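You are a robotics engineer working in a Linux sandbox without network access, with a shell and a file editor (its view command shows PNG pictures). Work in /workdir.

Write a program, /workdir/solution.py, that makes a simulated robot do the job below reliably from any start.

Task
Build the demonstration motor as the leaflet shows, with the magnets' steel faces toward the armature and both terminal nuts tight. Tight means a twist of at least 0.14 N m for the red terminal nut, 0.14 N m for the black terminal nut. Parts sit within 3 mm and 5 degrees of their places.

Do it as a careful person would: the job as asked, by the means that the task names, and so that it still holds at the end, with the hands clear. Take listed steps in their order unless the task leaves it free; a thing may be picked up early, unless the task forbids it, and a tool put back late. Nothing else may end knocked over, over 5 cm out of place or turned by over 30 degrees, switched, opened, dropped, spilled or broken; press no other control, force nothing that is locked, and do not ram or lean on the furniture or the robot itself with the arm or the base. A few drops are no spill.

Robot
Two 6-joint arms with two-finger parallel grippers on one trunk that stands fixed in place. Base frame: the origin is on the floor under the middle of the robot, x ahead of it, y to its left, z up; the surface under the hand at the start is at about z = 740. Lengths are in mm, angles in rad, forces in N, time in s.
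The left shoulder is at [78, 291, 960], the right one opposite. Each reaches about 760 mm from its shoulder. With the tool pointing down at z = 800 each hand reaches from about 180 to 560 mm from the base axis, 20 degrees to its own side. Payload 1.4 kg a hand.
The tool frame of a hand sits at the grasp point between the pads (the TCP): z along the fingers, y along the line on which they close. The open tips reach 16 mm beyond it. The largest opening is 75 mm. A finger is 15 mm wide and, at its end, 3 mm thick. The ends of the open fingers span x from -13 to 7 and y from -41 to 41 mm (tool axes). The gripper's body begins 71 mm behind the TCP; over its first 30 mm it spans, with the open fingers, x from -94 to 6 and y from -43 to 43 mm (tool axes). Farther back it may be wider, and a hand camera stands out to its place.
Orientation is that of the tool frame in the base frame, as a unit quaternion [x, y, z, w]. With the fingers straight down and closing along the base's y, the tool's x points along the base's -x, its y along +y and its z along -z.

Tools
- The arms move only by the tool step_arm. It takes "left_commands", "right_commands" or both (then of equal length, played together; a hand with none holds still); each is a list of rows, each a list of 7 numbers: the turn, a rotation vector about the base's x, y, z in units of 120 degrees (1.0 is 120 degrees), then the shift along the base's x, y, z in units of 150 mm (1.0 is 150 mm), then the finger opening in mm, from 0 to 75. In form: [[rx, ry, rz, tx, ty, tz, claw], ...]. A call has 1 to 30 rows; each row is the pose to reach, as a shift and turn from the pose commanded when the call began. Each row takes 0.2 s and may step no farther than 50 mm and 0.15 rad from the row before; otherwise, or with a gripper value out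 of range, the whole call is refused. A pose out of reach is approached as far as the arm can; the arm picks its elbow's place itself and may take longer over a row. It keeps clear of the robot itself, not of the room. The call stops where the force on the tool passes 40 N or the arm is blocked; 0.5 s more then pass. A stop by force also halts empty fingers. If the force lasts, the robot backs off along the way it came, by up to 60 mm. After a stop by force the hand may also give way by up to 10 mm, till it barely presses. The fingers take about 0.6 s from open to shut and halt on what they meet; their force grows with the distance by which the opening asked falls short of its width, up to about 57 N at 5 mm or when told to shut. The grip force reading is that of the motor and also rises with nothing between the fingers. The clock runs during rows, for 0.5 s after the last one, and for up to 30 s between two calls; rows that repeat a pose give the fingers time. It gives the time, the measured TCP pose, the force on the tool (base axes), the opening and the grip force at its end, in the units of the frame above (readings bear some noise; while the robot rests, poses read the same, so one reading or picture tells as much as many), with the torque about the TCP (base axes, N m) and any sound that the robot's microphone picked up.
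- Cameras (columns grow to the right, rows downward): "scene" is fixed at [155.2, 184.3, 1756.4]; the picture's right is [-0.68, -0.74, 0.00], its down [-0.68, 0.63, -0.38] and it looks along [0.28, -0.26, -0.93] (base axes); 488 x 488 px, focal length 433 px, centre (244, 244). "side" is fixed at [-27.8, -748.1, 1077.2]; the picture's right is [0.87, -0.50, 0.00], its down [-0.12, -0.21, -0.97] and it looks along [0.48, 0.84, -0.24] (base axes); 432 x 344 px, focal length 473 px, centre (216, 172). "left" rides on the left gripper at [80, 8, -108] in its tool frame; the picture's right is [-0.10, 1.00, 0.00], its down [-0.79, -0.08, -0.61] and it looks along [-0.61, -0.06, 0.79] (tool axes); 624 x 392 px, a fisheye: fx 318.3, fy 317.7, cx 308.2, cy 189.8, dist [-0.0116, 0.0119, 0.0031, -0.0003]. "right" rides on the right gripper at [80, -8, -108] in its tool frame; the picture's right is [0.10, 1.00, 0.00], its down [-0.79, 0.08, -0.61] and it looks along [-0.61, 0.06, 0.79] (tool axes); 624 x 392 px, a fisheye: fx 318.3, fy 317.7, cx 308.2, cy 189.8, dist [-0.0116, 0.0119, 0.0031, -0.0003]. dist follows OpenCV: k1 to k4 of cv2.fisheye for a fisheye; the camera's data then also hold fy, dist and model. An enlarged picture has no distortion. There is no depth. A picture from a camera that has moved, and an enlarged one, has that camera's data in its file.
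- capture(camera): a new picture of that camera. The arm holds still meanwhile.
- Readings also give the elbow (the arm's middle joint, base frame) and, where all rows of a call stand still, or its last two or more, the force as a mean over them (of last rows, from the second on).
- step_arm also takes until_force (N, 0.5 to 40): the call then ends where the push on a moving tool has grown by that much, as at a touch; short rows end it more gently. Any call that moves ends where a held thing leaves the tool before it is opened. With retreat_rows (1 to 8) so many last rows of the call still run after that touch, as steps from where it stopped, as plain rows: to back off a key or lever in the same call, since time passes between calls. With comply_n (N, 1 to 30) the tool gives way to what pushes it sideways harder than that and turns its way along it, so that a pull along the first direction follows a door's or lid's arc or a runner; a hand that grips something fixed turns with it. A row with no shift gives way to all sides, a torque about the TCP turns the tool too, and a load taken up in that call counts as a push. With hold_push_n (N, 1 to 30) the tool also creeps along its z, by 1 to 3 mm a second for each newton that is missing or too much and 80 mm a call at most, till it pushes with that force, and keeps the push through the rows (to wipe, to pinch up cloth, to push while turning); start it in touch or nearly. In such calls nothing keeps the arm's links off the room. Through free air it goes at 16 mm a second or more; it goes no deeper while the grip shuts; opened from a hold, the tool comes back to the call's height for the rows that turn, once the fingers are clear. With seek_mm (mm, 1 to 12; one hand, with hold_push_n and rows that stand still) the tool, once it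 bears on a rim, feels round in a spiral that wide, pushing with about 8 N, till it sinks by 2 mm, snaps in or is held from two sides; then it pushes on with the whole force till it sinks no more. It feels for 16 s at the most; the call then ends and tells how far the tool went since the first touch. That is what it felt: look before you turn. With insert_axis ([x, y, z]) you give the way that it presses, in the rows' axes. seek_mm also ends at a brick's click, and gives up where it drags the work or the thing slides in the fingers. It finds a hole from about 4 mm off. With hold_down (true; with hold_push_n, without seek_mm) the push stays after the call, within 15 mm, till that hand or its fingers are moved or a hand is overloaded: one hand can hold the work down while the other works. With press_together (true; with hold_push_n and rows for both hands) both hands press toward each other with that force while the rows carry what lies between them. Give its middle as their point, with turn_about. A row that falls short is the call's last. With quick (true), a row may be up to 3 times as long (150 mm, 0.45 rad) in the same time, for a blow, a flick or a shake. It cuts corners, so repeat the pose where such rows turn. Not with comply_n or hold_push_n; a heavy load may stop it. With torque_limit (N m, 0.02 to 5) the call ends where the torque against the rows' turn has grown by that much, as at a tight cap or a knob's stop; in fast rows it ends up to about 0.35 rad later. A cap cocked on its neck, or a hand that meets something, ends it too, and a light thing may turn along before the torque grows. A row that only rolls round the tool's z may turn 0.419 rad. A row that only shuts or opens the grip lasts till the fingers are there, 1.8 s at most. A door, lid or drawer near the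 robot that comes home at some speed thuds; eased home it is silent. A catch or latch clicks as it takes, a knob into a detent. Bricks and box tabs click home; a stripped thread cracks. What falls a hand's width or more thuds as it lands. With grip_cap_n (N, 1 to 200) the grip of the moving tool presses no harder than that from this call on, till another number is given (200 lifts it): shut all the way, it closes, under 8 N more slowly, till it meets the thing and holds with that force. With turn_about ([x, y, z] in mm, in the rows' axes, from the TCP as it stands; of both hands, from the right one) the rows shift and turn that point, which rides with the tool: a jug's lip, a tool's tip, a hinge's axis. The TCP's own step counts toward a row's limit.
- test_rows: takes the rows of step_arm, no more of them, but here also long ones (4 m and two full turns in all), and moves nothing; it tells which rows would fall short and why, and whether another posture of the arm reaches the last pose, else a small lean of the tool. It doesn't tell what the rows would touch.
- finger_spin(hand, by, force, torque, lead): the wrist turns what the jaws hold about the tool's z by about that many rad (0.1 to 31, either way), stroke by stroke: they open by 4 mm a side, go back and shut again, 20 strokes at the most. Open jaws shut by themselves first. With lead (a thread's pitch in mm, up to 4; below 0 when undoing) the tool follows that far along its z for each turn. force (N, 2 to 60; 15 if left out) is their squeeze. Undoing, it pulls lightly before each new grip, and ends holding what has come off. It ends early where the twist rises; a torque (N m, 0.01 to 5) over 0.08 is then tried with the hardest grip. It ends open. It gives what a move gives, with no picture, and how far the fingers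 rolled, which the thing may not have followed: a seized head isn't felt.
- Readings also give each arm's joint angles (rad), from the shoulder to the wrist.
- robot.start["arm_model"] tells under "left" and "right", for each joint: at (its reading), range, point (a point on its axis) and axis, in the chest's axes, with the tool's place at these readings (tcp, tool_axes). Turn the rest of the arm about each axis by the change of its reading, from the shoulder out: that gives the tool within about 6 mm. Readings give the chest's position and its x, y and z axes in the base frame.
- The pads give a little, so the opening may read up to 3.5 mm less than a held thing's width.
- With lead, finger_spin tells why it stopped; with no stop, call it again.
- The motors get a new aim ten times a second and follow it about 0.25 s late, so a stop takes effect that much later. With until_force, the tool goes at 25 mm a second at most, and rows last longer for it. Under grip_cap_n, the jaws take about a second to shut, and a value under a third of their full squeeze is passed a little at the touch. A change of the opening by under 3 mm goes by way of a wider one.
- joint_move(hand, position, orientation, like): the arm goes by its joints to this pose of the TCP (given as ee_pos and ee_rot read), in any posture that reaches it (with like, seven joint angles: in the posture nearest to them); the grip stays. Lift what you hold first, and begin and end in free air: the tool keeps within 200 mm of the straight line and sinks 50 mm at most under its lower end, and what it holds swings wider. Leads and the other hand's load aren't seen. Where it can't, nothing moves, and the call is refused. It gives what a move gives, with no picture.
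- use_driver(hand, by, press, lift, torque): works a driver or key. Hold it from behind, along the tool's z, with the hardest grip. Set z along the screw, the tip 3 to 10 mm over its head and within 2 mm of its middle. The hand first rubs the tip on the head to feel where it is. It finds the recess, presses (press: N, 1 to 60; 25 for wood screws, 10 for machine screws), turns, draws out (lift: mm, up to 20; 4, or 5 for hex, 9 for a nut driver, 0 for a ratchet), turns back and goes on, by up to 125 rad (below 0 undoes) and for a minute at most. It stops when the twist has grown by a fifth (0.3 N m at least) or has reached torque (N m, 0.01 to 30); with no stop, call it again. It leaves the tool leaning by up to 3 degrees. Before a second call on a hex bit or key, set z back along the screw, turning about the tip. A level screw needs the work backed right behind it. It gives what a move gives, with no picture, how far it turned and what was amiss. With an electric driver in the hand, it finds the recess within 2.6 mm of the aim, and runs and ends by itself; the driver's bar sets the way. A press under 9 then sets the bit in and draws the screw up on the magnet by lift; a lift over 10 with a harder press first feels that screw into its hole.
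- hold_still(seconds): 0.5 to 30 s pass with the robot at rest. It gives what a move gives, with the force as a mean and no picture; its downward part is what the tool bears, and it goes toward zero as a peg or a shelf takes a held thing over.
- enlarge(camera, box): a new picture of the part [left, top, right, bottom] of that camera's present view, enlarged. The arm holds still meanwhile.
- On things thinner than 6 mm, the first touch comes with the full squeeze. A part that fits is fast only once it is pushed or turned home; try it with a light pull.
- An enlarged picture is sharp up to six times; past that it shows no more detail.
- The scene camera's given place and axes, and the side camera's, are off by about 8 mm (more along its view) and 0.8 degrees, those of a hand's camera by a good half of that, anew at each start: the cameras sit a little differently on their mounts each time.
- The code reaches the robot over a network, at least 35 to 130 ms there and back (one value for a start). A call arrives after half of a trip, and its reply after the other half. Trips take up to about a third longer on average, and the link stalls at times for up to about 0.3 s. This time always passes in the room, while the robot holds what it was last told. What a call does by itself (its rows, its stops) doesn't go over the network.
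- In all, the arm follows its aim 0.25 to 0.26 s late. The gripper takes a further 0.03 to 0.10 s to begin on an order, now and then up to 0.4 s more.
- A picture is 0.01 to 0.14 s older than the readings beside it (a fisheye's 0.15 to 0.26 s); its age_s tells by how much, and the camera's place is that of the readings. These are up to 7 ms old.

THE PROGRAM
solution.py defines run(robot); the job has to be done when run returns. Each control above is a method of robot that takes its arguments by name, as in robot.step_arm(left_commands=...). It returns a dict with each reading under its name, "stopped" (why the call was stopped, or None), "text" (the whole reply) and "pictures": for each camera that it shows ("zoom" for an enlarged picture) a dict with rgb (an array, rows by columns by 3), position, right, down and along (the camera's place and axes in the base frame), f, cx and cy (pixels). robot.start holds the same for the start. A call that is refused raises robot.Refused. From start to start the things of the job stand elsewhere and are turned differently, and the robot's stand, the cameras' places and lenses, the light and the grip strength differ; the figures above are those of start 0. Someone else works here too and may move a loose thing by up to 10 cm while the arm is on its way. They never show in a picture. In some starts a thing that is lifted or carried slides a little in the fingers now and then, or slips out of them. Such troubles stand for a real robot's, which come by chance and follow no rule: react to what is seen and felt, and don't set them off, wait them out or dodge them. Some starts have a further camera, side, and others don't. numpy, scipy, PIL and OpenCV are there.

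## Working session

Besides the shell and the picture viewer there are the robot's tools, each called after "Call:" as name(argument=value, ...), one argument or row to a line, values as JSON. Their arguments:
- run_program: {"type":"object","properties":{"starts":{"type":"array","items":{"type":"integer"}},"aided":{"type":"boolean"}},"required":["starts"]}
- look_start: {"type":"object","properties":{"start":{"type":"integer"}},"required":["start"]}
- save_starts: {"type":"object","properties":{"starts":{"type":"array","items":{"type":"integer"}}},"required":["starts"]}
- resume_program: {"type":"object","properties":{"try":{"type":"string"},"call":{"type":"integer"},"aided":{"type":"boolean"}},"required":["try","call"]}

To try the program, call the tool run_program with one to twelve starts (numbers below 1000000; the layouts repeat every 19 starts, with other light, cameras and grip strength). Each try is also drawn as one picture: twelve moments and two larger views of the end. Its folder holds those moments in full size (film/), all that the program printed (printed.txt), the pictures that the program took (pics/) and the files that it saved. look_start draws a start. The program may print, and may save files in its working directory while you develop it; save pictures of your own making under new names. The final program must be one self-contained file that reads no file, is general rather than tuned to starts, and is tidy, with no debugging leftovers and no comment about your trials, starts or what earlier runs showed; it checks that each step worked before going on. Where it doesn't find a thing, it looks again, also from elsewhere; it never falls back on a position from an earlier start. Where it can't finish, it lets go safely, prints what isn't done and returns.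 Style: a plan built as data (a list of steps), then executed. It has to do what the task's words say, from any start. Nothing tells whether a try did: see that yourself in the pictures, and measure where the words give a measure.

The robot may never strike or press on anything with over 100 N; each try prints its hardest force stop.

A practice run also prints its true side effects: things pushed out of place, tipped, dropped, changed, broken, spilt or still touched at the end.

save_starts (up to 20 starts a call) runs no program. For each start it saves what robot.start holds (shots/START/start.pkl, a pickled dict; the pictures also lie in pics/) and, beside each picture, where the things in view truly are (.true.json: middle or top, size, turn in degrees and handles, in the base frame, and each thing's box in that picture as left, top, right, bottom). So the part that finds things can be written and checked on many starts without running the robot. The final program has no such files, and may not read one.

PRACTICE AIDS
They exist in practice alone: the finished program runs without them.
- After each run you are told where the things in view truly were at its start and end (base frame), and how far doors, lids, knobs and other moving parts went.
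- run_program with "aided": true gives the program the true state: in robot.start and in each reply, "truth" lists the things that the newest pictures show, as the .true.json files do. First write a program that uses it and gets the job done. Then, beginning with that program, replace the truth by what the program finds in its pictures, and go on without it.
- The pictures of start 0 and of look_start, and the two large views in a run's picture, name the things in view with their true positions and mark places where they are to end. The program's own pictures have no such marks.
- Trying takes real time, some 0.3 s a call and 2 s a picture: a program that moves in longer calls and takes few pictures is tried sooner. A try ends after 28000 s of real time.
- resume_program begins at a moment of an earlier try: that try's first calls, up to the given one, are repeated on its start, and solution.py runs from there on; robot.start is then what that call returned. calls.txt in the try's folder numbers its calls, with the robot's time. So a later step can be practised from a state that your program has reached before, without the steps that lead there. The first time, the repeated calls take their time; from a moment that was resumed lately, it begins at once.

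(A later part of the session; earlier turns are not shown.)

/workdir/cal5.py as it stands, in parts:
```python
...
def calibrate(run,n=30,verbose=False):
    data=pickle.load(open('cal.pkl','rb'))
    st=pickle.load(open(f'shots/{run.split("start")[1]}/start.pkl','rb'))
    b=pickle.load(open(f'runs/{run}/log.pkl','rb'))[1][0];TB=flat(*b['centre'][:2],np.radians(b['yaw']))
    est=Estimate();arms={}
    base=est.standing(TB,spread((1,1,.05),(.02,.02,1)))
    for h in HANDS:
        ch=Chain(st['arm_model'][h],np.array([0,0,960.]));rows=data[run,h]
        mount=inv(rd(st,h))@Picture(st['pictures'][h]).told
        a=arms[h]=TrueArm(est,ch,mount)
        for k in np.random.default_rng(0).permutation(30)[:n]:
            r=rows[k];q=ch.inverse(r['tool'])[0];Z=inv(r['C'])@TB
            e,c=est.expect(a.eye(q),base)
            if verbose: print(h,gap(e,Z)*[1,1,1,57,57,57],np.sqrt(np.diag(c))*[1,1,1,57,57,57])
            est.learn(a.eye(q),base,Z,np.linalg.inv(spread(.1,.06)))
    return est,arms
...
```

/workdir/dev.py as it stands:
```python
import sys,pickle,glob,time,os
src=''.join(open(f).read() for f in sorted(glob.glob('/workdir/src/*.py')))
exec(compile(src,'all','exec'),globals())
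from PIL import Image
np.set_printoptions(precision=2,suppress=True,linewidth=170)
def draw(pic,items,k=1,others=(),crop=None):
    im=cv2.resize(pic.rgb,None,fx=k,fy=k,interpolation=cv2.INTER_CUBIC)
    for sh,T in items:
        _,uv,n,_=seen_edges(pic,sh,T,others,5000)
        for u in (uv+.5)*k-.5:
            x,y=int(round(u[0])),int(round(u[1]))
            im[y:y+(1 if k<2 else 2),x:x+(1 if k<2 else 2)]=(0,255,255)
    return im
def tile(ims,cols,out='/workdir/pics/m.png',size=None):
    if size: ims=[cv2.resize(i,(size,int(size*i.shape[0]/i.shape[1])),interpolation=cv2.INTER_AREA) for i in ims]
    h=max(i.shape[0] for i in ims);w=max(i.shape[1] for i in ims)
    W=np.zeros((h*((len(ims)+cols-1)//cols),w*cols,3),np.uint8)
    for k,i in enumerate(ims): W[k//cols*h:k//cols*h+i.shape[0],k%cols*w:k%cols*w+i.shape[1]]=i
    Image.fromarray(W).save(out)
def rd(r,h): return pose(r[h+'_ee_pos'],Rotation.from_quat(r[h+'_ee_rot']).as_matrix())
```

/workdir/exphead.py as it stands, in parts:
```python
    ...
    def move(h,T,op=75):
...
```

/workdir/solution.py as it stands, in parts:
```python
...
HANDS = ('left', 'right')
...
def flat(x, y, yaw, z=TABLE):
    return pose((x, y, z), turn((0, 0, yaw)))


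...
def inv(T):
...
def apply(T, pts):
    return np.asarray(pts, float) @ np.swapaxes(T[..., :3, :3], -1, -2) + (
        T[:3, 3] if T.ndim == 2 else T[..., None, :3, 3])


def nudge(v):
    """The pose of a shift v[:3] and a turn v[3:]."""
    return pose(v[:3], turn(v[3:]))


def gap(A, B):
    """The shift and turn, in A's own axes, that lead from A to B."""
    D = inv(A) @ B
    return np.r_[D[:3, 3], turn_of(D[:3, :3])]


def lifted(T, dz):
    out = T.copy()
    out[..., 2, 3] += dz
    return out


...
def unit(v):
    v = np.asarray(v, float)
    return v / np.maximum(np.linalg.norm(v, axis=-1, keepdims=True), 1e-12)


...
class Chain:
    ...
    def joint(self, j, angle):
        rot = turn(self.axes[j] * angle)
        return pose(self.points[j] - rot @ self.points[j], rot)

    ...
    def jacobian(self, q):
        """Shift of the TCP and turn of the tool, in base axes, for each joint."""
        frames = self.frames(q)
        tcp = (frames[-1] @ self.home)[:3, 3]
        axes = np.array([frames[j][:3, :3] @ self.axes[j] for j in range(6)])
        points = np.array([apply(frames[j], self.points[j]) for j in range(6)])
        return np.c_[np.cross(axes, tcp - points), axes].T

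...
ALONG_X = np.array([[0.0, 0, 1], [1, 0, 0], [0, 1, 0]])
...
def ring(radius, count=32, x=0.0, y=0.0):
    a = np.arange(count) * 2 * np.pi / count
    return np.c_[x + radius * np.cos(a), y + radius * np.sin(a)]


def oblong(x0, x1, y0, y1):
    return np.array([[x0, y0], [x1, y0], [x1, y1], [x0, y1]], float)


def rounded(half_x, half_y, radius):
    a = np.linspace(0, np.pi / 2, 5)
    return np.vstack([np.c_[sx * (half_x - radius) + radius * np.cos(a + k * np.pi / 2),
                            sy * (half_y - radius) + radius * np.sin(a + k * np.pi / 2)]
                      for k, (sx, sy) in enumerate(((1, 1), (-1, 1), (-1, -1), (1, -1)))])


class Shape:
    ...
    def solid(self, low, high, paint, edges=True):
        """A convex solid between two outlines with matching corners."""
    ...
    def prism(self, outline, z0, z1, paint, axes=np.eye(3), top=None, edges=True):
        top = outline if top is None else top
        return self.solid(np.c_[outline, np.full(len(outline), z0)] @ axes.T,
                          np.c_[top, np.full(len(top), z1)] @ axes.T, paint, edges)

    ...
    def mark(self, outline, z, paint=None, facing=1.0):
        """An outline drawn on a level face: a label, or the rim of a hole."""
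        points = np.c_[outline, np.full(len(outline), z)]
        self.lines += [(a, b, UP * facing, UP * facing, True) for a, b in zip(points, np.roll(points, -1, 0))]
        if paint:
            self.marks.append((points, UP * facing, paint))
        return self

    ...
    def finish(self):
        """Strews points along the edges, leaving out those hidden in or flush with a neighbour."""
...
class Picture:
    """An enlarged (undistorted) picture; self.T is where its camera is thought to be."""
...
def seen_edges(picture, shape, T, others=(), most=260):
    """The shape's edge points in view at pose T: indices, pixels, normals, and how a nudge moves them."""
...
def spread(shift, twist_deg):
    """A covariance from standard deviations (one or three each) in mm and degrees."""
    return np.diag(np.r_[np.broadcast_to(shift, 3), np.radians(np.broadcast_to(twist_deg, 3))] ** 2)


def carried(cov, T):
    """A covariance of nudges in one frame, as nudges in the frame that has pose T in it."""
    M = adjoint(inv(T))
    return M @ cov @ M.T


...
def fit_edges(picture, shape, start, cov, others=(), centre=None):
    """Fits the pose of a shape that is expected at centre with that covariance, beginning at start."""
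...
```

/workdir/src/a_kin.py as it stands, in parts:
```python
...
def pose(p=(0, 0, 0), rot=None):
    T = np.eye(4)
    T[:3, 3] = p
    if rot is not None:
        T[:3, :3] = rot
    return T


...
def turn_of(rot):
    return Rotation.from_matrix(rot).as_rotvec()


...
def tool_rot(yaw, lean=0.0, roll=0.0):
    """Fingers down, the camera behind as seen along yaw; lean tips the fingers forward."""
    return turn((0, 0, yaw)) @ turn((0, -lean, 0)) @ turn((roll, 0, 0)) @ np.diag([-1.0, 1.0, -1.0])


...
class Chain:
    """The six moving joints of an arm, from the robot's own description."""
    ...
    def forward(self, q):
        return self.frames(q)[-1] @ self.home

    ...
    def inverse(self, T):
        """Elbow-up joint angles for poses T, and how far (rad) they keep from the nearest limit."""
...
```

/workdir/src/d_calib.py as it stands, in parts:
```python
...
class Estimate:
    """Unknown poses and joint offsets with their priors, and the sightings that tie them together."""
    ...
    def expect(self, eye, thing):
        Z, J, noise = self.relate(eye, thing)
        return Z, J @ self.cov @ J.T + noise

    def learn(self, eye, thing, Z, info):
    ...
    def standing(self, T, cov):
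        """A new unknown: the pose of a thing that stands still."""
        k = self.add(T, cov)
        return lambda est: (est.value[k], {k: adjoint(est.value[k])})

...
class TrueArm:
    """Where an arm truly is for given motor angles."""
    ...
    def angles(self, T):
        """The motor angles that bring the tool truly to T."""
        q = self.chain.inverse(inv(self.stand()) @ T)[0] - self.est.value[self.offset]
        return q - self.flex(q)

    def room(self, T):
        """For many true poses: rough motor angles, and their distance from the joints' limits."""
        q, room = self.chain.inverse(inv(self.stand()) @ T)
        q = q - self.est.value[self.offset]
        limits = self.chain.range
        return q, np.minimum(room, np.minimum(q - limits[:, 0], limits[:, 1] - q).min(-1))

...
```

```bash
cd /workdir && cat > lay.py <<'E'
import json,pickle,glob,numpy as np
def things(n):
    out={}
    for f in glob.glob(f'/workdir/shots/{n}/pics/*.true.json'):
        for t in json.load(open(f))['things']:
            out[(t['name'],tuple(t['centre']))]=t
    return sorted(out.values(),key=lambda t:(t['name'],t['centre'][1]))
if __name__=='__main__':
  for n in range(19):
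    print(n,' '.join(f"{''.join(w[0] for w in t['name'].split())}({t['centre'][0]:.0f},{t['centre'][1]:.0f}"+(f",{t['yaw']:.0f})" if 'nut' not in t['name'] and 'post' not in t['name'] and 'arm' not in t['name'] else ')') for t in things(n)))
E
python3 lay.py
```

```text
0 a(590,315) bp(470,270) bp(470,330) btn(601,-83) bfm(311,-224,67) bh(436,-347,60) bh(555,-93,37) mb(561,96,-69) rfm(376,15,122) rtn(459,-134)
1 a(590,215) bp(470,170) bp(470,230) btn(436,-224) bfm(466,66,-101) bh(520,-409,153) bh(536,-310,-167) mb(482,-54,-1) rfm(407,-412,-117) rtn(514,-206)
2 a(590,165) bp(470,120) bp(470,180) btn(323,-144) bfm(567,-335,-84) bh(397,-344,24) bh(414,64,-166) mb(514,-84,89) rfm(461,-235,81) rtn(517,-286)
3 a(590,115) bp(470,70) bp(470,130) btn(648,-196) bfm(486,-301,-12) bh(553,-396,72) bh(661,-370,-65) mb(499,-150,30) rfm(529,-512,-10) rtn(480,-488)
4 a(590,215) bp(470,170) bp(470,230) btn(566,-109) bfm(636,15,16) bh(343,-332,-165) bh(566,-320,128) mb(480,28,-12) rfm(497,-214,41) rtn(389,-421)
5 a(590,215) bp(470,170) bp(470,230) btn(555,-171) bfm(567,-108,146) bh(457,-177,140) bh(639,28,-117) mb(373,-17,10) rfm(446,-239,-62) rtn(567,-323)
6 a(590,165) bp(470,120) bp(470,180) btn(354,-371) bfm(481,-272,-139) bh(533,-479,-163) bh(550,-235,103) mb(461,-85,13) rfm(617,-196,179) rtn(630,-340)
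7 a(640,165) bp(520,120) bp(520,180) btn(474,-136) bfm(396,-314,-153) bh(618,-187,-8) bh(559,-122,11) mb(398,-11,4) rfm(508,-272,-46) rtn(551,-209)
8 a(590,215) bp(470,170) bp(470,230) btn(551,-299) bfm(565,4,-55) bh(349,-437,-164) bh(541,64,129) mb(413,-43,81) rfm(585,-105,-57) rtn(706,-267)
9 a(640,115) bp(520,70) bp(520,130) btn(620,-236) bfm(674,-393,-142) bh(413,-370,9) bh(673,-308,42) mb(394,-55,-162) rfm(396,-195,51) rtn(546,-343)
10 a(590,315) bp(470,270) bp(470,330) btn(446,-39) bfm(393,-109,12) bh(557,-377,-143) bh(557,-57,-56) mb(357,109,10) rfm(526,111,2) rtn(592,-252)
11 a(590,315) bp(470,270) bp(470,330) btn(538,-254) bfm(738,-256,132) bh(578,-16,65) bh(521,183,-3) mb(429,23,-62) rfm(392,-145,82) rtn(309,-155)
12 a(590,115) bp(470,70) bp(470,130) btn(610,-242) bfm(614,-398,16) bh(293,-432,-145) bh(573,-176,-144) mb(375,-62,-24) rfm(331,-513,46) rtn(362,-228)
13 a(640,265) bp(520,220) bp(520,280) btn(625,23) bfm(391,-302,-32) bh(702,-331,-80) bh(530,-164,35) mb(502,43,-107) rfm(687,-149,33) rtn(469,-132)
14 a(590,315) bp(470,270) bp(470,330) btn(549,-218) bfm(542,-139,-149) bh(303,-100,180) bh(628,-97,41) mb(461,32,67) rfm(597,9,109) rtn(565,-283)
15 a(590,315) bp(470,270) bp(470,330) btn(539,-361) bfm(360,53,83) bh(495,108,77) bh(564,147,-140) mb(542,-58,-132) rfm(667,-318,-112) rtn(539,-249)
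16 a(590,215) bp(470,170) bp(470,230) btn(313,-45) bfm(397,-288,-105) bh(605,-315,57) bh(618,-189,123) mb(499,-24,-98) rfm(468,-246,-27) rtn(405,-231)
17 a(590,215) bp(470,170) bp(470,230) btn(616,-186) bfm(543,37,-68) bh(399,-384,114) bh(535,-191,-19) mb(397,-19,26) rfm(405,-311,69) rtn(652,-306)
18 a(590,315) bp(470,270) bp(470,330) btn(410,-203) bfm(548,-79,70) bh(607,-292,83) bh(442,-85,81) mb(542,89,73) rfm(543,-283,109) rtn(389,140)
```

View /workdir/runs/008_start7/film.png

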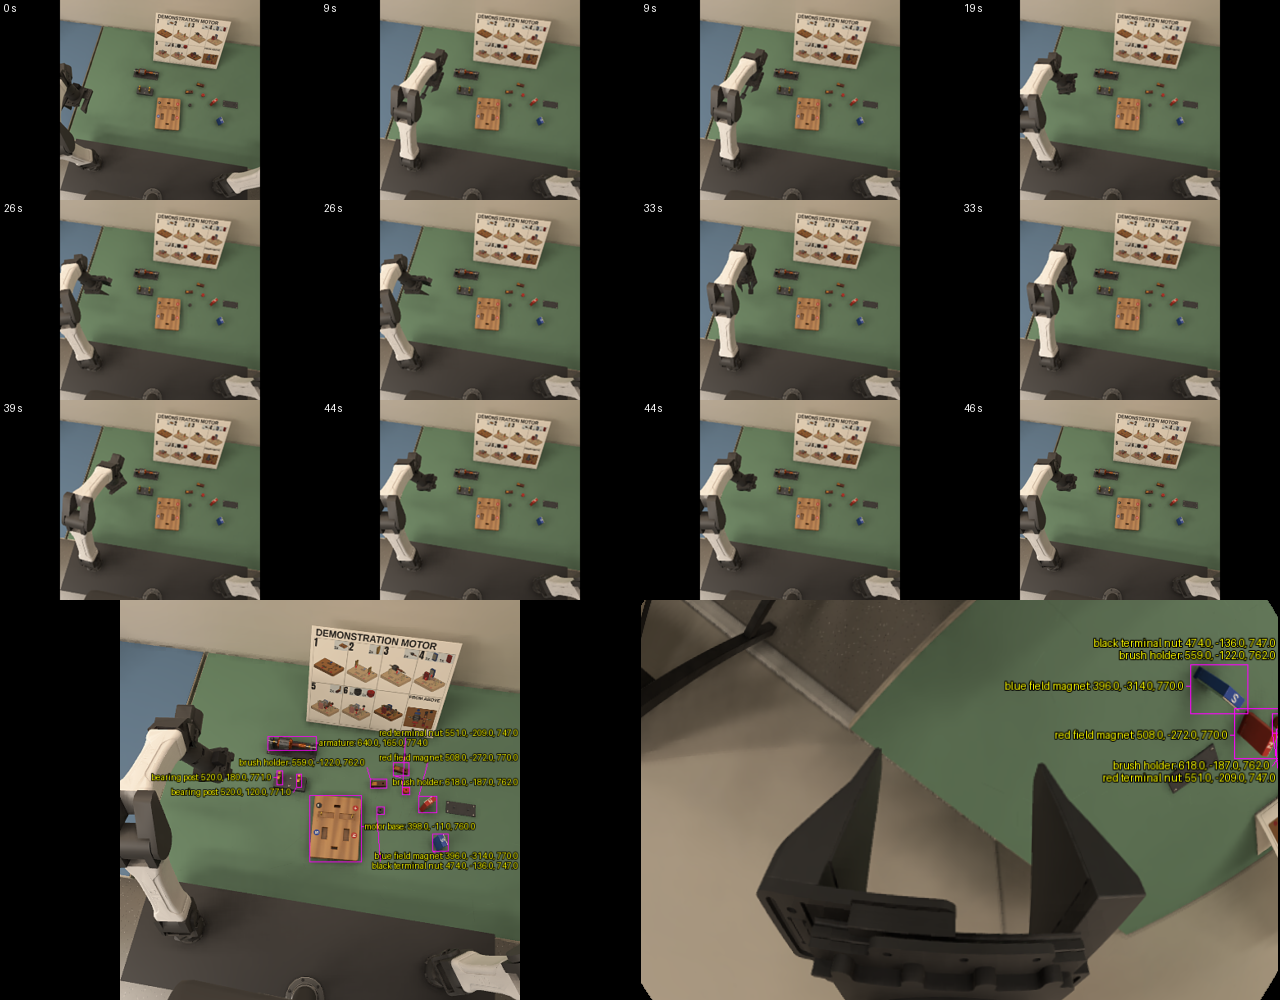

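```bash
cd /workdir && cat > exp4.py <<'E'
    rng=np.random.default_rng(0)
    out=[]
    def rowsto(h,Ps,op=75):
        T0=cmd[h]
        rows=[list(turn_of(P[:3,:3]@T0[:3,:3].T)/np.radians(120))+list((P[:3,3]-T0[:3,3])/150)+[op] for P in Ps]
        r=robot.step_arm(**{h+'_commands':rows});cmd[h]=Ps[-1];return r
    def rec(tag,h,r,**k):
        out.append(dict(tag=tag,h=h,cmd=cmd[h],T=rd(r,h),q=r[h+'_joint angles'],F=r[h+'_force'],M=r[h+'_moment'],t=r['time'],**k))
    for h,T in (('right',pose((420,-100,860),tool_rot(.3))),('left',pose((330,300,860),tool_rot(-.5)))):
        move(h,T);c=ch[h];q0=c.inverse(T)[0]
        for a in list(np.arange(0,1.6,.1))+list(np.arange(1.6,-1.6,-.1))+list(np.arange(-1.6,0.01,.1)):
            rec('ramp',h,rowsto(h,[c.forward(q0+np.radians(a))]),a=a)
        for name,pat in (('none',[0,0]),('d8',[.8,-.7,.6,-.5,.4,-.3,.2,-.1,0]),('d16',[(-1)**k*(1.0-k*.06) for k in range(16)]+[0]),('slow',[v for k in range(10) for v in [(-1)**k*(.8-k*.07)]*2]+[0])):
            for k in range(10):
                q=c.inverse(pose(T[:3,3]+rng.normal(size=3)*2,T[:3,:3]))[0]
                rec(name,h,rowsto(h,[c.forward(q+np.radians(a)) for a in pat]))
        move(h,pose((200,520*(1 if h=='left' else -1),950),tool_rot(0)))
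    pickle.dump((st['arm_model'],out),open('log.pkl','wb'))
E
cat src/a_kin.py src/b_shape.py exphead.py exp4.py > solution.py
```

```text
(no output)
```

Call:
run_program(
  starts=[7,9],
  aided=true,
)

```text
start 7: the program ran to its end; ended at 363 s after 215 calls; force stops 0; side effects: none; picture: runs/009_start7/film.png
truly, at the start (base frame, mm): motor base middle [398.0, -11.0, 760.0], turned 4.0 degrees; armature middle [640.0, 165.0, 774.0], turned -90.0 degrees; bearing post middle [520.0, 180.0, 771.0], turned -90.0 degrees; red field magnet middle [508.0, -272.0, 770.0], turned -46.0 degrees; brush holder middle [618.0, -187.0, 762.0], turned -8.0 degrees; bearing post middle [520.0, 120.0, 771.0], turned -90.0 degrees; blue field magnet middle [396.0, -314.0, 770.0], turned -153.0 degrees; brush holder middle [559.0, -122.0, 762.0], turned 11.0 degrees; red terminal nut middle [551.0, -209.0, 747.0], turned 174.0 degrees; black terminal nut middle [474.0, -136.0, 747.0], turned -135.0 degrees
truly, at the end (base frame, mm): motor base middle [398.0, -11.0, 760.0], turned 4.0 degrees; armature middle [640.0, 165.0, 774.0], turned -90.0 degrees; bearing post middle [520.0, 180.0, 771.0], turned -90.0 degrees; red field magnet middle [508.0, -272.0, 770.0], turned -46.0 degrees; brush holder middle [618.0, -187.0, 762.0], turned -8.0 degrees; bearing post middle [520.0, 120.0, 771.0], turned -90.0 degrees; blue field magnet middle [396.0, -314.0, 770.0], turned -153.0 degrees; brush holder middle [559.0, -122.0, 762.0], turned 11.0 degrees; red terminal nut middle [551.0, -209.0, 747.0], turned 174.0 degrees; black terminal nut middle [474.0, -136.0, 747.0], turned -135.0 degrees; feeder deck middle [285.0, 910.0, 785.0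], turned -90.0 degrees

start 9: the program ran to its end; ended at 359 s after 215 calls; force stops 0; side effects: none; picture: runs/009_start9/film.png
truly, at the start (base frame, mm): motor base middle [394.0, -55.0, 760.0], turned -162.0 degrees; armature middle [640.0, 115.0, 774.0], turned -90.0 degrees; bearing post middle [520.0, 130.0, 771.0], turned -90.0 degrees; red field magnet middle [396.0, -195.0, 770.0], turned 51.0 degrees; brush holder middle [673.0, -308.0, 762.0], turned 42.0 degrees; bearing post middle [520.0, 70.0, 771.0], turned -90.0 degrees; blue field magnet middle [674.0, -393.0, 770.0], turned -142.0 degrees; brush holder middle [413.0, -370.0, 762.0], turned 9.0 degrees; red terminal nut middle [546.0, -343.0, 747.0], turned -92.0 degrees; black terminal nut middle [620.0, -236.0, 747.0], turned -119.0 degrees
truly, at the end (base frame, mm): motor base middle [394.0, -55.0, 760.0], turned -162.0 degrees; armature middle [640.0, 115.0, 774.0], turned -90.0 degrees; bearing post middle [520.0, 130.0, 771.0], turned -90.0 degrees; red field magnet middle [396.0, -195.0, 770.0], turned 51.0 degrees; brush holder middle [673.0, -308.0, 762.0], turned 42.0 degrees; bearing post middle [520.0, 70.0, 771.0], turned -90.0 degrees; blue field magnet middle [674.0, -393.0, 770.0], turned -142.0 degrees; brush holder middle [413.0, -370.0, 762.0], turned 9.0 degrees; red terminal nut middle [546.0, -343.0, 747.0], turned -92.0 degrees; black terminal nut middle [620.0, -236.0, 747.0], turned -119.0 degrees; feeder deck middle [285.0, 860.0, 785.0], turned -90.0 degrees
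```

```bash
cd /workdir && cat > an4.py <<'E'
from dev import *
import matplotlib; matplotlib.use('Agg'); import matplotlib.pyplot as plt
fig,ax=plt.subplots(4,6,figsize=(18,10));k=0
for run in ('009_start7','009_start9'):
    am,out=pickle.load(open(f'runs/{run}/log.pkl','rb'))
    for h in ('right','left'):
        c=Chain(am[h],np.array([0,0,960.]))
        R=[o for o in out if o['h']==h and o['tag']=='ramp']
        a=np.array([o['a'] for o in R]);q0=c.inverse(R[0]['cmd'])[0]
        Q=np.degrees(np.array([np.array(o['q'])[c.MOVING]-q0 for o in R]));Q2=np.degrees(np.array([c.inverse(o['T'])[0]-q0 for o in R]))
        for j in range(6): ax[k,j].plot(a,Q[:,j],'.-');ax[k,j].plot(a,Q2[:,j],'r.',ms=2);ax[k,j].grid()
        k+=1
        for n in ('none','d8','d16','slow'):
            E=np.array([o['T'][:3,3]-o['cmd'][:3,3] for o in out if o['h']==h and o['tag']==n])
            Eq=np.degrees(np.array([c.inverse(o['T'])[0]-c.inverse(o['cmd'])[0] for o in out if o['h']==h and o['tag']==n]))
            F=np.array([o['F'] for o in out if o['h']==h and o['tag']==n])
            print(run,h,n.ljust(5),E.mean(0),E.std(0),Eq.mean(0),Eq.std(0),F.mean(0),F.std(0))
plt.tight_layout();plt.savefig('pics/m.png',dpi=75)
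E
python3 an4.py
```

```text
Traceback (most recent call last):
  File "/workdir/an4.py", line 2, in <module>
    import matplotlib; matplotlib.use('Agg'); import matplotlib.pyplot as plt
    ^^^^^^^^^^^^^^^^^
ModuleNotFoundError: No module named 'matplotlib'
```

```bash
cd /workdir && cat >> dev.py <<'E'
def plot(series,w=300,h=240,title=''):
    im=np.full((h,w,3),255,np.uint8);X=np.concatenate([np.asarray(s[0],float) for s in series]);Y=np.concatenate([np.asarray(s[1],float) for s in series])
    x0,x1,y0,y1=X.min(),X.max()+1e-9,Y.min(),Y.max()+1e-9
    for s,c in zip(series,[(0,0,255),(255,0,0),(0,150,0),(200,120,0),(160,0,160),(0,160,160),(0,0,0)]):
        P=np.c_[8+(np.asarray(s[0])-x0)/(x1-x0)*(w-16),h-8-(np.asarray(s[1])-y0)/(y1-y0)*(h-30)].astype(np.int32)
        cv2.polylines(im,[P],False,c,1)
        for p in P: cv2.circle(im,tuple(int(v) for v in p),1,c,-1)
    cv2.putText(im,f'{title} x {x0:.1f}..{x1:.1f} y {y0:.2f}..{y1:.2f}',(3,13),0,.4,(0,0,0));cv2.rectangle(im,(0,0),(w-1,h-1),(180,180,180));return im
E
sed -i '/matplotlib/d;/^fig/c ims=[];k=0' an4.py && sed -i "s/for j in range(6): ax.*/for j in range(6): ims.append(plot([(a,Q[:,j]),(a,Q2[:,j])],title=f'J{j+1}'))/; s/^plt.tight.*/tile(ims,6)/" an4.py && python3 an4.py
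```

```text
009_start7 right none  [-0.14  0.27 -0.21] [0.97 0.89 2.1 ] [-0.06 -0.07  0.17 -0.18 -0.25 -0.03] [0.07 0.35 0.54 0.43 0.03 0.11] [-0.12  0.01 -0.19] [1.24 0.98 0.49]
009_start7 right d8    [0.33 0.1  0.21] [0.81 0.65 1.44] [-0.03  0.02 -0.09  0.01 -0.05 -0.02] [0.09 0.18 0.42 0.27 0.09 0.12] [1.12 0.65 0.42] [2.27 1.41 0.46]
009_start7 right d16   [0.14 0.34 0.54] [0.74 0.78 1.19] [ 0.03 -0.01 -0.13  0.08 -0.01  0.01] [0.09 0.21 0.3  0.2  0.06 0.09] [0.86 0.4  0.1 ] [1.47 1.07 0.59]
009_start7 right slow  [-0.49  0.25 -0.68] [0.6  0.39 1.26] [ 0.03 -0.09  0.3  -0.26 -0.11 -0.05] [0.07 0.22 0.29 0.22 0.14 0.09] [1.94 1.01 0.01] [1.8  0.83 0.45]
009_start7 left none  [-0.49  0.79 -1.19] [1.16 0.96 1.49] [-0.22  0.19  0.08 -0.07 -0.17 -0.3 ] [0.2  0.33 0.31 0.27 0.05 0.21] [ 0.3  -0.15 -0.08] [1.43 0.39 0.44]
009_start7 left d8    [ 0.3  -0.06  0.1 ] [0.67 1.03 0.94] [-0.    0.08 -0.13  0.08 -0.02 -0.  ] [0.23 0.2  0.21 0.17 0.12 0.13] [-0.28  0.04  0.14] [1.18 0.41 0.43]
009_start7 left d16   [ 0.39  0.66 -0.13] [0.86 0.52 0.5 ] [-0.14  0.11 -0.1   0.02 -0.01 -0.05] [0.1  0.13 0.13 0.1  0.06 0.12] [-0.26 -0.05  0.  ] [0.69 0.36 0.41]
009_start7 left slow  [-0.42  0.16 -0.32] [0.86 0.74 0.87] [-0.06  0.01  0.08 -0.02 -0.06 -0.03] [0.18 0.15 0.12 0.18 0.11 0.18] [-0.3  -0.04 -0.16] [1.69 0.42 0.63]
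009_start9 right none  [-0.06 -0.37  0.21] [0.86 0.72 2.54] [-0.04 -0.11  0.14 -0.07 -0.01 -0.09] [0.07 0.47 0.32 0.25 0.04 0.11] [ 0.38 -0.05 -0.21] [1.87 1.03 0.47]
009_start9 right d8    [ 0.1  -0.01  0.25] [0.76 0.95 1.42] [ 0.05 -0.01 -0.04  0.04  0.15  0.05] [0.13 0.1  0.26 0.19 0.06 0.11] [1.02 0.51 0.23] [2.31 1.1  0.83]
009_start9 right d16   [-0.01 -0.08 -0.15] [0.62 0.33 1.03] [ 0.04  0.07 -0.08  0.07  0.11  0.01] [0.05 0.11 0.24 0.19 0.11 0.07] [ 0.1  -0.07  0.15] [1.33 0.69 0.54]
009_start9 right slow  [-0.79 -0.02 -0.88] [0.58 0.48 0.99] [ 0.13  0.06  0.12 -0.    0.23  0.1 ] [0.08 0.09 0.22 0.21 0.1  0.09] [-1.21 -1.01 -0.28] [3.34 1.89 0.6 ]
009_start9 left none  [-0.01 -0.32 -0.28] [0.65 0.83 1.42] [-0.15 -0.05  0.1  -0.12 -0.42 -0.28] [0.15 0.35 0.18 0.21 0.02 0.19] [ 0.25 -0.16  0.05] [1.24 0.56 0.42]
009_start9 left d8    [ 0.67 -0.45  0.13] [0.31 0.61 0.43] [ 0.08  0.06 -0.12 -0.   -0.01 -0.01] [0.1  0.11 0.11 0.09 0.09 0.17] [ 0.17 -0.37  0.27] [1.14 0.58 0.64]
009_start9 left d16   [ 0.15  0.06 -0.28] [0.7  0.34 0.5 ] [-0.04  0.03  0.02 -0.08 -0.07 -0.13] [0.06 0.1  0.14 0.11 0.08 0.11] [ 0.42 -0.08 -0.06] [0.86 0.6  0.46]
009_start9 left slow  [ 0.    0.11 -0.5 ] [0.5  0.53 0.42] [ 0.01 -0.02  0.14 -0.2   0.03 -0.08] [0.11 0.11 0.11 0.11 0.09 0.15] [-0.12 -0.28 -0.07] [0.96 0.57 0.7 ]
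```

View /workdir/pics/m.png

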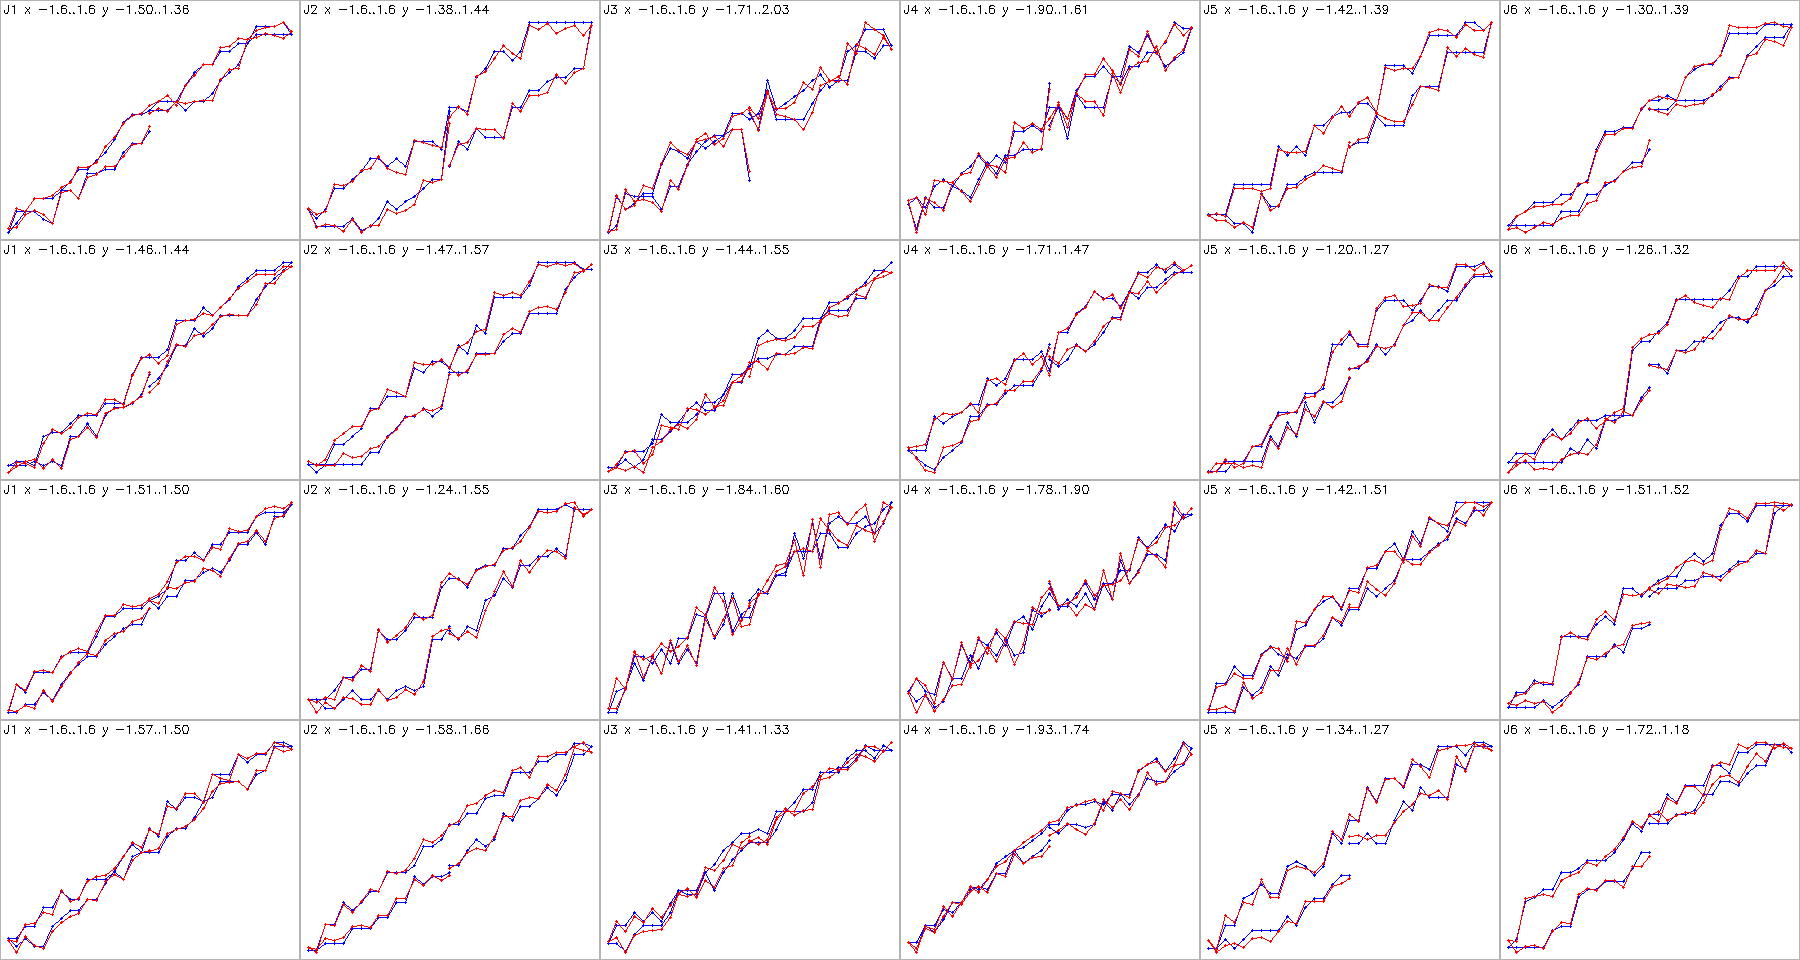

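```bash
cd /workdir
cat > src/c_parts.py <<'E'


# ----------------------------------------------------------------------------
# The kit and the gripper, in mm
# ----------------------------------------------------------------------------

DECK = 20.0


def base_shape():
    s = Shape().prism(rounded(95, 70, 6), 0, DECK, 'wood')
    for k, magnet, terminal in ((1, 'blue', 'black'), (-1, 'red', 'red')):
        s.mark(oblong(k * 64 - 4.3, k * 64 + 4.3, -9.3, 9.3), DECK, 'hole')
        s.mark(oblong(-40.4, -3.6, k * 32 - 8.4, k * 32 + 8.4), DECK, 'hole')
        s.mark(oblong(25.25, 42.75, k * 31.85 - 23.8, k * 31.85 + 23.8), DECK)
        s.mark(ring(9, 32, -22, k * 55), DECK, magnet).mark(ring(9, 32, 62, k * 55), DECK, terminal)
        s.prism(ring(2.4, 16, 34, k * 46), DECK, DECK + 20.8, 'brass')
    return s.finish()


def post_shape():
    s = Shape().box(-3.95, 3.95, -13, 13, 12, 43.3, 'brass').box(-3.95, 3.95, -9, 9, 0, 12, 'brass')
    horn = np.array([[2.85, 43.3], [13, 43.3], [13, 54], [4.85, 54], [2.85, 51]])
    for k in (1, -1):
        s.prism(horn * [k, 1], -3.95, 3.95, 'brass', ALONG_X)
    return s.finish()


def armature_shape():
    s = Shape()
    for x0, x1, r0, r1, paint in ((-78, 78, 2.5, 2.5, 'steel'), (-37, -7, 20, 20, 'iron'),
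                                  (-45, -37, 12.5, 18.5, 'copper'), (-7, 1, 18.5, 12.5, 'copper'),
                                  (1, 23, 5, 5, 'brown'), (23, 45, 8, 8, 'copper'),
                                  (55, 59, 5.3, 5.3, 'brass'), (-59, -55, 5.3, 5.3, 'brass')):
        s.prism(ring(r0, 24), x0, x1, paint, ALONG_X, ring(r1, 24))
    return s.finish()


def magnet_shape(paint):
    s = Shape().box(-17.8, 17.8, -8, 6.2, 9, 59.8, paint).box(-17.8, 17.8, -8, 8, 0, 9, paint)
    return s.box(-17.8, 17.8, 6.2, 7.9, 9, 59.8, 'steel').finish()


def holder_shape():
    s = Shape().prism(rounded(8, 23, 2), 0, 13, 'brown').mark(ring(2.86, 24, 0, -14.1), 13, 'hole')
    return s.box(-5.5, 5.5, 22, 23, 13, 44, 'copper').box(-5.5, 5.5, 5, 22, 13, 13.7, 'copper').finish()


def nut_shape(paint):
    s = Shape().prism(ring(9.8), 4, 14, paint).prism(ring(6.6), 0, 4, paint)
    return s.mark(ring(2.87, 24), 14, 'hole').mark(ring(2.87, 24), 0, 'hole', -1.0).finish()


def rack_shape():
    return Shape().prism(rounded(50, 22.5, 3), 0, 16, 'dark').finish()


def cradle_shape():
    s = Shape().prism(rounded(80, 30, 2), 0, 3, 'dark')
    for x in (-64, 64):
        s.box(x - 4, x + 4, -13, 13, 3, 31.5, 'dark')
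        s.box(x - 4, x + 4, -13, -2.85, 31.5, 42, 'dark').box(x - 4, x + 4, 2.85, 13, 31.5, 42, 'dark')
    return s.finish()


# Sections of a finger: z, how far back it reaches in x, and how thick it is.
FINGER = np.array([(16, -1, 2.7), (13, -5, 3.4), (8, -11.5, 4.2), (0, -20.5, 5.7), (-12, -31, 7.9),
                   (-21, -39, 11.8), (-31, -47.5, 16), (-40, -60.5, 19.8), (-51, -92, 24)])


def finger_shape(side):
    levels = [np.array([(back, 0, z), (6.2, 0, z), (6.2, side * thick, z), (back, side * 0.6 * thick, z)])
              for z, back, thick in FINGER]
    s = Shape()
    for low, high in zip(levels, levels[1:]):
        s.solid(low, high, 'dark', 'none')
    return s.box(-95, 8, *sorted((0, side * 24)), -75, -51, 'dark', 'none').finish()


FINGERS = {side: finger_shape(side) for side in (1, -1)}
PALM = Shape().box(-95, 8, -46, 46, -100, -60, 'dark', 'none').finish()
E
cat > src/e_hand.py <<'E'


# ----------------------------------------------------------------------------
# One arm with its gripper and camera
# ----------------------------------------------------------------------------

class Hand:
    def __init__(self, robot, name, estimate):
        self.robot, self.name = robot, name
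        self.side = 1 if name == 'left' else -1
        self.chain = Chain(robot.start['arm_model'][name], np.array(robot.start['chest position']))
        self.read(robot.start)
        self.aim, self.doubt, self.claw = self.reading, 1.0, 75.0
        mount = inv(self.reading) @ Picture(robot.start['pictures'][name]).told
        self.arm = TrueArm(estimate, self.chain, mount)

    def read(self, reply):
        def get(what):
            return np.array(reply[f'{self.name}_{what}'], float)
        self.reading = pose(get('ee_pos'), Rotation.from_quat(get('ee_rot')).as_matrix())
        self.q = self.chain.inverse(self.reading)[0]
        self.opening, self.force, self.moment = float(get('opening')), get('force'), get('moment')
        return reply

    @property
    def tool(self):
        """Where the tool truly is."""
        return self.arm.tool(self.q)

    @property
    def camera(self):
        return self.tool @ self.arm.est.value[self.arm.mount]

    def body(self):
        """The gripper's shapes where they hide things from a camera."""
        tool = self.tool
        return [(PALM, tool, 2.0)] + [(finger, tool @ pose((0, side * self.opening / 2, 0)), 1.3)
                                      for side, finger in FINGERS.items()]

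    def play(self, path, claws=None, free=True, **options):
        """Sends motor poses as rows. self.aim follows the pose that the robot was last told."""
        claws = [self.claw] * len(path) if claws is None else claws
        for first in range(0, len(path), 30):
            rows = [[*turn_of(P[:3, :3] @ self.aim[:3, :3].T) / np.radians(120),
                     *(P[:3, 3] - self.aim[:3, 3]) / 150, claw]
                    for P, claw in zip(path[first:first + 30], claws[first:])]
            rows = [[float(v) for v in row] for row in rows]
            reply = self.read(self.robot.step_arm(**{f'{self.name}_commands': rows}, **options))
            self.aim, self.claw = path[first + len(rows) - 1], rows[-1][6]
            if reply['stopped'] or 'hold_push_n' in options:
                self.aim, self.doubt = self.reading, 1.0
                return reply
        if free:
            self.aim = self.aim @ nudge(self.doubt * gap(self.aim, self.reading))
            self.doubt = max(0.15, self.doubt / (1 + self.doubt))
        return reply

    def motor(self, T):
        return self.chain.forward(self.arm.angles(T))

    def paced(self, path, step=38.0):
        """Rows from the present aim along a dense path of motor poses, with gentle ends."""
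        path = [self.aim] + list(path)
        steps = np.array([gap(A, B) for A, B in zip(path, path[1:])])
        cost = np.maximum(np.linalg.norm(steps[:, :3], axis=1) / step, np.linalg.norm(steps[:, 3:], axis=1) / 0.125)
        along = np.r_[0, np.cumsum(cost + 1e-9)]
        count = int(np.ceil(along[-1])) + 1
        pace = np.minimum(1.0, 0.5 * np.minimum(np.arange(1, count + 1), np.arange(count, 0, -1)))
        rows = []
        for s in np.cumsum(pace) / pace.sum() * along[-1]:
            k = min(np.searchsorted(along, s) - 1, len(steps) - 1)
            rows.append(path[k] @ nudge(steps[k] * (s - along[k]) / (along[k + 1] - along[k])))
        return rows

    def slide(self, T, claw=None, step=25.0, **options):
        """Goes straight to the true pose T."""
        self.claw = self.claw if claw is None else claw
        rows = self.paced([self.motor(T)], step)
        return self.play(rows + rows[-1:], **options)

    def travel(self, T, claw=None, load=()):
        """Goes by the joints to the true pose T, with the tips and the load no lower than at either end."""
        self.claw = self.claw if claw is None else claw
        low_points = np.vstack([[(0, -40, 16), (0, 40, 16), (-95, 0, -51), (97, 0, -105)], *load])
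        q0, q1 = self.chain.inverse(self.aim)[0], self.arm.angles(T)

        def lowest(q):
            return apply(self.arm.tool(q), low_points)[:, 2].min()
        low0, low1 = lowest(q0), lowest(q1)
        path = []
        for s in np.linspace(0, 1, 25)[1:]:
            q = q0 + s * (q1 - q0)
            for _ in range(2):
                sag = min(low0, low1) - lowest(q)
                q[1] -= max(sag, 0.0) / abs(self.chain.jacobian(q)[2, 1])
            path.append(self.chain.forward(q))
        rows = self.paced(path)
        return self.play(rows + rows[-1:] * 2)

    def grip(self, claw, **options):
        self.claw = claw
        return self.play([self.aim] * 4, free=False, **options)

    def look(self, points, border=12):
        """An enlarged picture of these points from the hand's camera."""
        rays = apply(inv(self.camera), points)
        angle = np.arctan2(np.linalg.norm(rays[:, :2], axis=1), rays[:, 2])
        data = self.robot.start['pictures'][self.name]
        uv = unit(rays[:, :2]) * angle[:, None] * data['f'] + [data['cx'], data['cy']]
        picture = enlarged(self.robot, self.name, uv, border, 330)
        picture.T = self.camera
        return picture


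def enlarged(robot, camera, uv, border, widest):
    """An enlarged picture of a square around these pixels of the camera."""
    size = np.array(np.shape(robot.start['pictures'][camera]['rgb'])[1::-1])
    low, high = np.clip(uv.min(0), 0, size), np.clip(uv.max(0), 0, size)
    width = int(np.clip((high - low).max() + 2 * border, size[0] / 6, widest))
    corner = np.clip((low + high - width) / 2, 0, size - width).astype(int)
    box = [int(v) for v in (*corner, *corner + width)]
    return Picture(robot.enlarge(camera=camera, box=box)['pictures']['zoom'])
E
cat > xhead.py <<'E'


import pickle, time
from PIL import Image
np.set_printoptions(precision=2,suppress=True,linewidth=170)
DEG=np.array([1,1,1,57.3,57.3,57.3])
SH=dict(base=base_shape(),post=post_shape(),arm=armature_shape(),red=magnet_shape('red'),blue=magnet_shape('blue'),holder=holder_shape(),rnut=nut_shape('red'),bnut=nut_shape('black'),rack=rack_shape(),cradle=cradle_shape())
class X:
    def __init__(s,robot):
        s.robot=robot;s.est=Estimate();s.h={h:Hand(robot,h,s.est) for h in HANDS};s.n=0;s.on=[];s.log=[]
        s.truth=robot.start.get('truth')
    def get(s,name,k=0,z=740):
        t=sorted([t for t in s.truth if t['name']==name],key=lambda t:t['centre'][1])[k];return flat(*t['centre'][:2],np.radians(t['yaw']),z)
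    def park(s,h):
        H=s.h[h];H.travel(pose((200,H.side*520,950),tool_rot(H.side*.9)))
    def save(s,pic,items,others=(),tag=''):
        im=pic.rgb.copy()
        for sh,T in items:
            for u in seen_edges(pic,sh,T,others,700)[1]: im[int(round(u[1])),int(round(u[0]))]=(0,255,255)
        cv2.putText(im,f'{s.n} {tag}',(5,20),0,.7,(255,255,0),2)
        Image.fromarray(im).save(f'v{s.n:03d}.jpg',quality=90);s.n+=1
    def newbase(s,T,cov): s.base=s.est.standing(T,cov)
    def B(s): return s.base(s.est)[0]
    def seebase(s,h,pts=None,extra=(),tag='base',pic=None,learn=True):
        H=s.h[h];eye=H.arm.eye(H.q)
        pic=pic or H.look(apply(s.B(),SH['base'].corners) if pts is None else pts)
        Z,cov=s.est.expect(eye,s.base);oth=H.body()+list(extra)+[(sh,s.B()@T,1.5) for sh,T in s.on]
        rng=np.random.default_rng(0);best=None;T0=pic.T@Z;cov=cov*2+spread((2,2,.3),(.1,.1,1))
        for k in range(10):
            f=fit_edges(pic,SH['base'],T0@nudge(np.linalg.cholesky(cov)@rng.normal(size=6)*(k>0)),cov,oth,T0)
            f=fit_edges(pic,SH['base'],f.T,spread(3,1.5),oth)
            if best is None or f.share>best.share: best=f
            if best.share>.6: break
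        d=gap(T0,best.T)
        print(' base',h,round(best.share,2),best.count,d*DEG)
        if learn and best.share>.5:
            if d@np.linalg.solve(s.est.expect(eye,s.base)[1]+best.cov,d)>25:
                print('  base moved');s.newbase(s.B(),spread((10,10,.05),(.02,.02,5)))
            s.est.learn(eye,s.base,inv(pic.T)@best.T,best.info)
        s.save(pic,[(SH['base'],best.T)],oth,tag)
        return best,pic
    def calib(s,h):
        H=s.h[h];P=s.B()[:3,3];head=np.arctan2(P[1]-H.chain.foot[1],P[0]-H.chain.foot[0])
        for yaw,lean,roll in ((0,.25,0),(-1.3,.1,.3),(1.3,.1,-.3),(0.3,-.15,0)):
            rot=tool_rot(head+yaw,lean,roll);look=rot@unit([-.45,0,1.]);
            for back in range(0,200,10):
                T=pose(P-look*265-rot@[80,0,-108]-back*np.array([np.cos(head),np.sin(head),0]),rot)
                if H.arm.room(T)[1]>.08: break
            H.travel(T,75);s.seebase(h)
    def see(s,h,sh,T,others=(),tag='',cov=None):
        H=s.h[h];pic=H.look(apply(T,sh.corners),20);oth=H.body()+list(others)
        f=fit_edges(pic,sh,T,spread((3,3,1.5),(.3,.3,2)) if cov is None else cov,oth)
        print(' see',tag,round(f.share,2),f.count,gap(T,f.T)*DEG);s.save(pic,[(sh,f.T)],oth,tag)
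        return f.T
    def best(s,h,cands):
        H=s.h[h];m=[min(H.arm.room(T)[1],H.arm.room(lifted(T,70))[1]) for T in cands];print(' room',np.array(m));return cands[int(np.argmax(m))]
    def say(s,tag,h,r=None,text=False):
        H=s.h[h];print(tag,H.tool[:3,3],'op',H.opening,'F',H.force,'M',H.moment,'' if r is None else r['stopped'] or '')
        if text: print('   ',[l for l in r['text'].split('\n') if not l.startswith(('left_','right_','chest','time','truth'))])
    def pick(s,h,sh,T,G,op,others=(),tag='',up=70):
        H=s.h[h];H.travel(lifted(T@G,110),op);H.slide(lifted(T@G,45))
        T=s.see(h,sh,T,others,tag);H.slide(lifted(T@G,15));H.slide(T@G);s.say('at',h);print('  err',gap(T@G,H.tool)*DEG)
        r=H.grip(0);s.say('shut',h,r);G=inv(T)@H.tool
        r=H.slide(lifted(H.tool,up));s.say('up',h,r)
        return s.inhand(h,sh,G,tag)
    def inhand(s,h,sh,G,tag='',pic=None):
        H=s.h[h];Gi=inv(G);
        cov=carried(spread((1.5,1.5,1.5),(1,2.5,1)),Gi)
        T=s.seen=H.tool@Gi
        pic=pic or H.look(apply(T,sh.corners),15);oth=[(a,b@inv(H.tool)@H.tool,c) for a,b,c in H.body()]
        f=fit_edges(pic,sh,T,cov,oth);G2=inv(f.T)@H.tool
        print(' held',tag,round(f.share,2),f.count,gap(G,G2)*DEG);s.save(pic,[(sh,f.T)],oth,'held '+tag)
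        return G2
    def hover(s,h,sh,G,goal,up,tag=''):
        H=s.h[h];H.slide(lifted(s.B()@goal@G,up))
        P=H.tool@inv(G);pic=H.look(np.vstack([apply(P,sh.corners),apply(s.B()@goal,[[x,y,10] for x in(-55,55) for y in(-55,55)])]),5)
        tool=H.tool
        G=s.inhand(h,sh,G,tag,pic)
        f,_=s.seebase(h,extra=[(sh,H.tool@inv(G),2)],pic=pic,tag='hover '+tag)
        B=H.tool@inv(tool)@f.T
        print('  part vs goal',gap(B@goal,H.tool@inv(G))*DEG)
        return G,B
def grasp(p,yaw,lean=0,roll=0): return pose(p,tool_rot(yaw,lean,roll))
E
cat > x5.py <<'E'
def run(robot):
    x=X(robot);L=x.h['left'];x.park('right')
    x.newbase(x.get('motor base'),spread((1,1,.05),(.02,.02,1)))
    x.calib('left')
    # touch heights
    for name,P in (('table',x.B()@[-40,110,0,1]),('deck',x.B()@[-60,45,20,1])):
        T=pose(P[:3]+[0,0,16],tool_rot(-.6));L.travel(lifted(T,60),0);L.slide(lifted(T,8))
        r=L.play([L.motor(lifted(T,8-k)) for k in range(1,20)],until_force=5);x.say(name,'left',r,True);print('  over',gap(T,L.tool)*DEG)
        L.slide(lifted(T,60));print('  after',gap(lifted(T,60),L.tool)*DEG)
    for k,sx in ((1,-1),(0,1)):
        T=x.get('bearing post',k,744);rack=(SH['rack'],flat(520,150,-np.pi/2),0)
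        G=inv(T)@x.best('left',[T@grasp((0,0,40),a) for a in (np.pi/2,-np.pi/2)])
        G=x.pick('left',SH['post'],T,G,30,[rack],'post')
        goal=inv(x.B())@x.best('left',[x.B()@flat(64*sx,0,a,DECK-12)@G for a in (0,np.pi)])@inv(G)
        L.travel(lifted(x.B()@goal@G,75))
        G,B=x.hover('left',SH['post'],G,goal,20,'post')
        L.slide(lifted(B@goal@G,14));print('  start',gap(B@goal,L.tool@inv(G))*DEG)
        r=L.play([L.aim]*3,hold_push_n=12,seek_mm=4,insert_axis=[0,0,-1]);x.say('seek','left',r,True);print('  end',gap(B@goal,L.tool@inv(G))*DEG)
        G=x.inhand('left',SH['post'],G,'post in')
        r=L.grip(30);x.say('open','left',r)
        r=L.slide(lifted(L.tool,50));x.say('up','left',r)
        f,pic=x.seebase('left',extra=[(SH['post'],B@goal,2)]);x.see('left',SH['post'],x.B()@goal,[(SH['base'],x.B(),0)],'placed')
        x.on.append((SH['post'],goal))
        L.slide(lifted(L.tool,40))
E
cat > mk.sh <<'E'
#!/bin/sh
cat /workdir/src/*.py /workdir/xhead.py /workdir/$1 > /workdir/solution.py && python3 -m py_compile /workdir/solution.py
E
chmod +x mk.sh; ./mk.sh x5.py; cat > vm.py <<'E'
import sys,glob
from PIL import Image
run=sorted(glob.glob(f'/workdir/runs/{sys.argv[1]}*'))[-1];idx=sys.argv[2:]
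fs=sorted(glob.glob(run+'/v*.jpg'))
if idx:
    keep=[]
    for s in idx:
        a=s.split('-');keep+=list(range(int(a[0]),int(a[-1])+1))
    fs=[f for i,f in enumerate(fs) if i in keep]
n=len(fs);cols=1 if n==1 else 2 if n<=4 else 3 if n<=9 else 4 if n<=16 else 6;w=min(624,1500//cols)
W=Image.new('RGB',(cols*w,(n+cols-1)//cols*w))
for k,f in enumerate(fs): W.paste(Image.open(f).resize((w,w),Image.LANCZOS),(k%cols*w,k//cols*w))
W.save('/workdir/pics/m.png');print(run,n)
E
```

```text
(no output)
```

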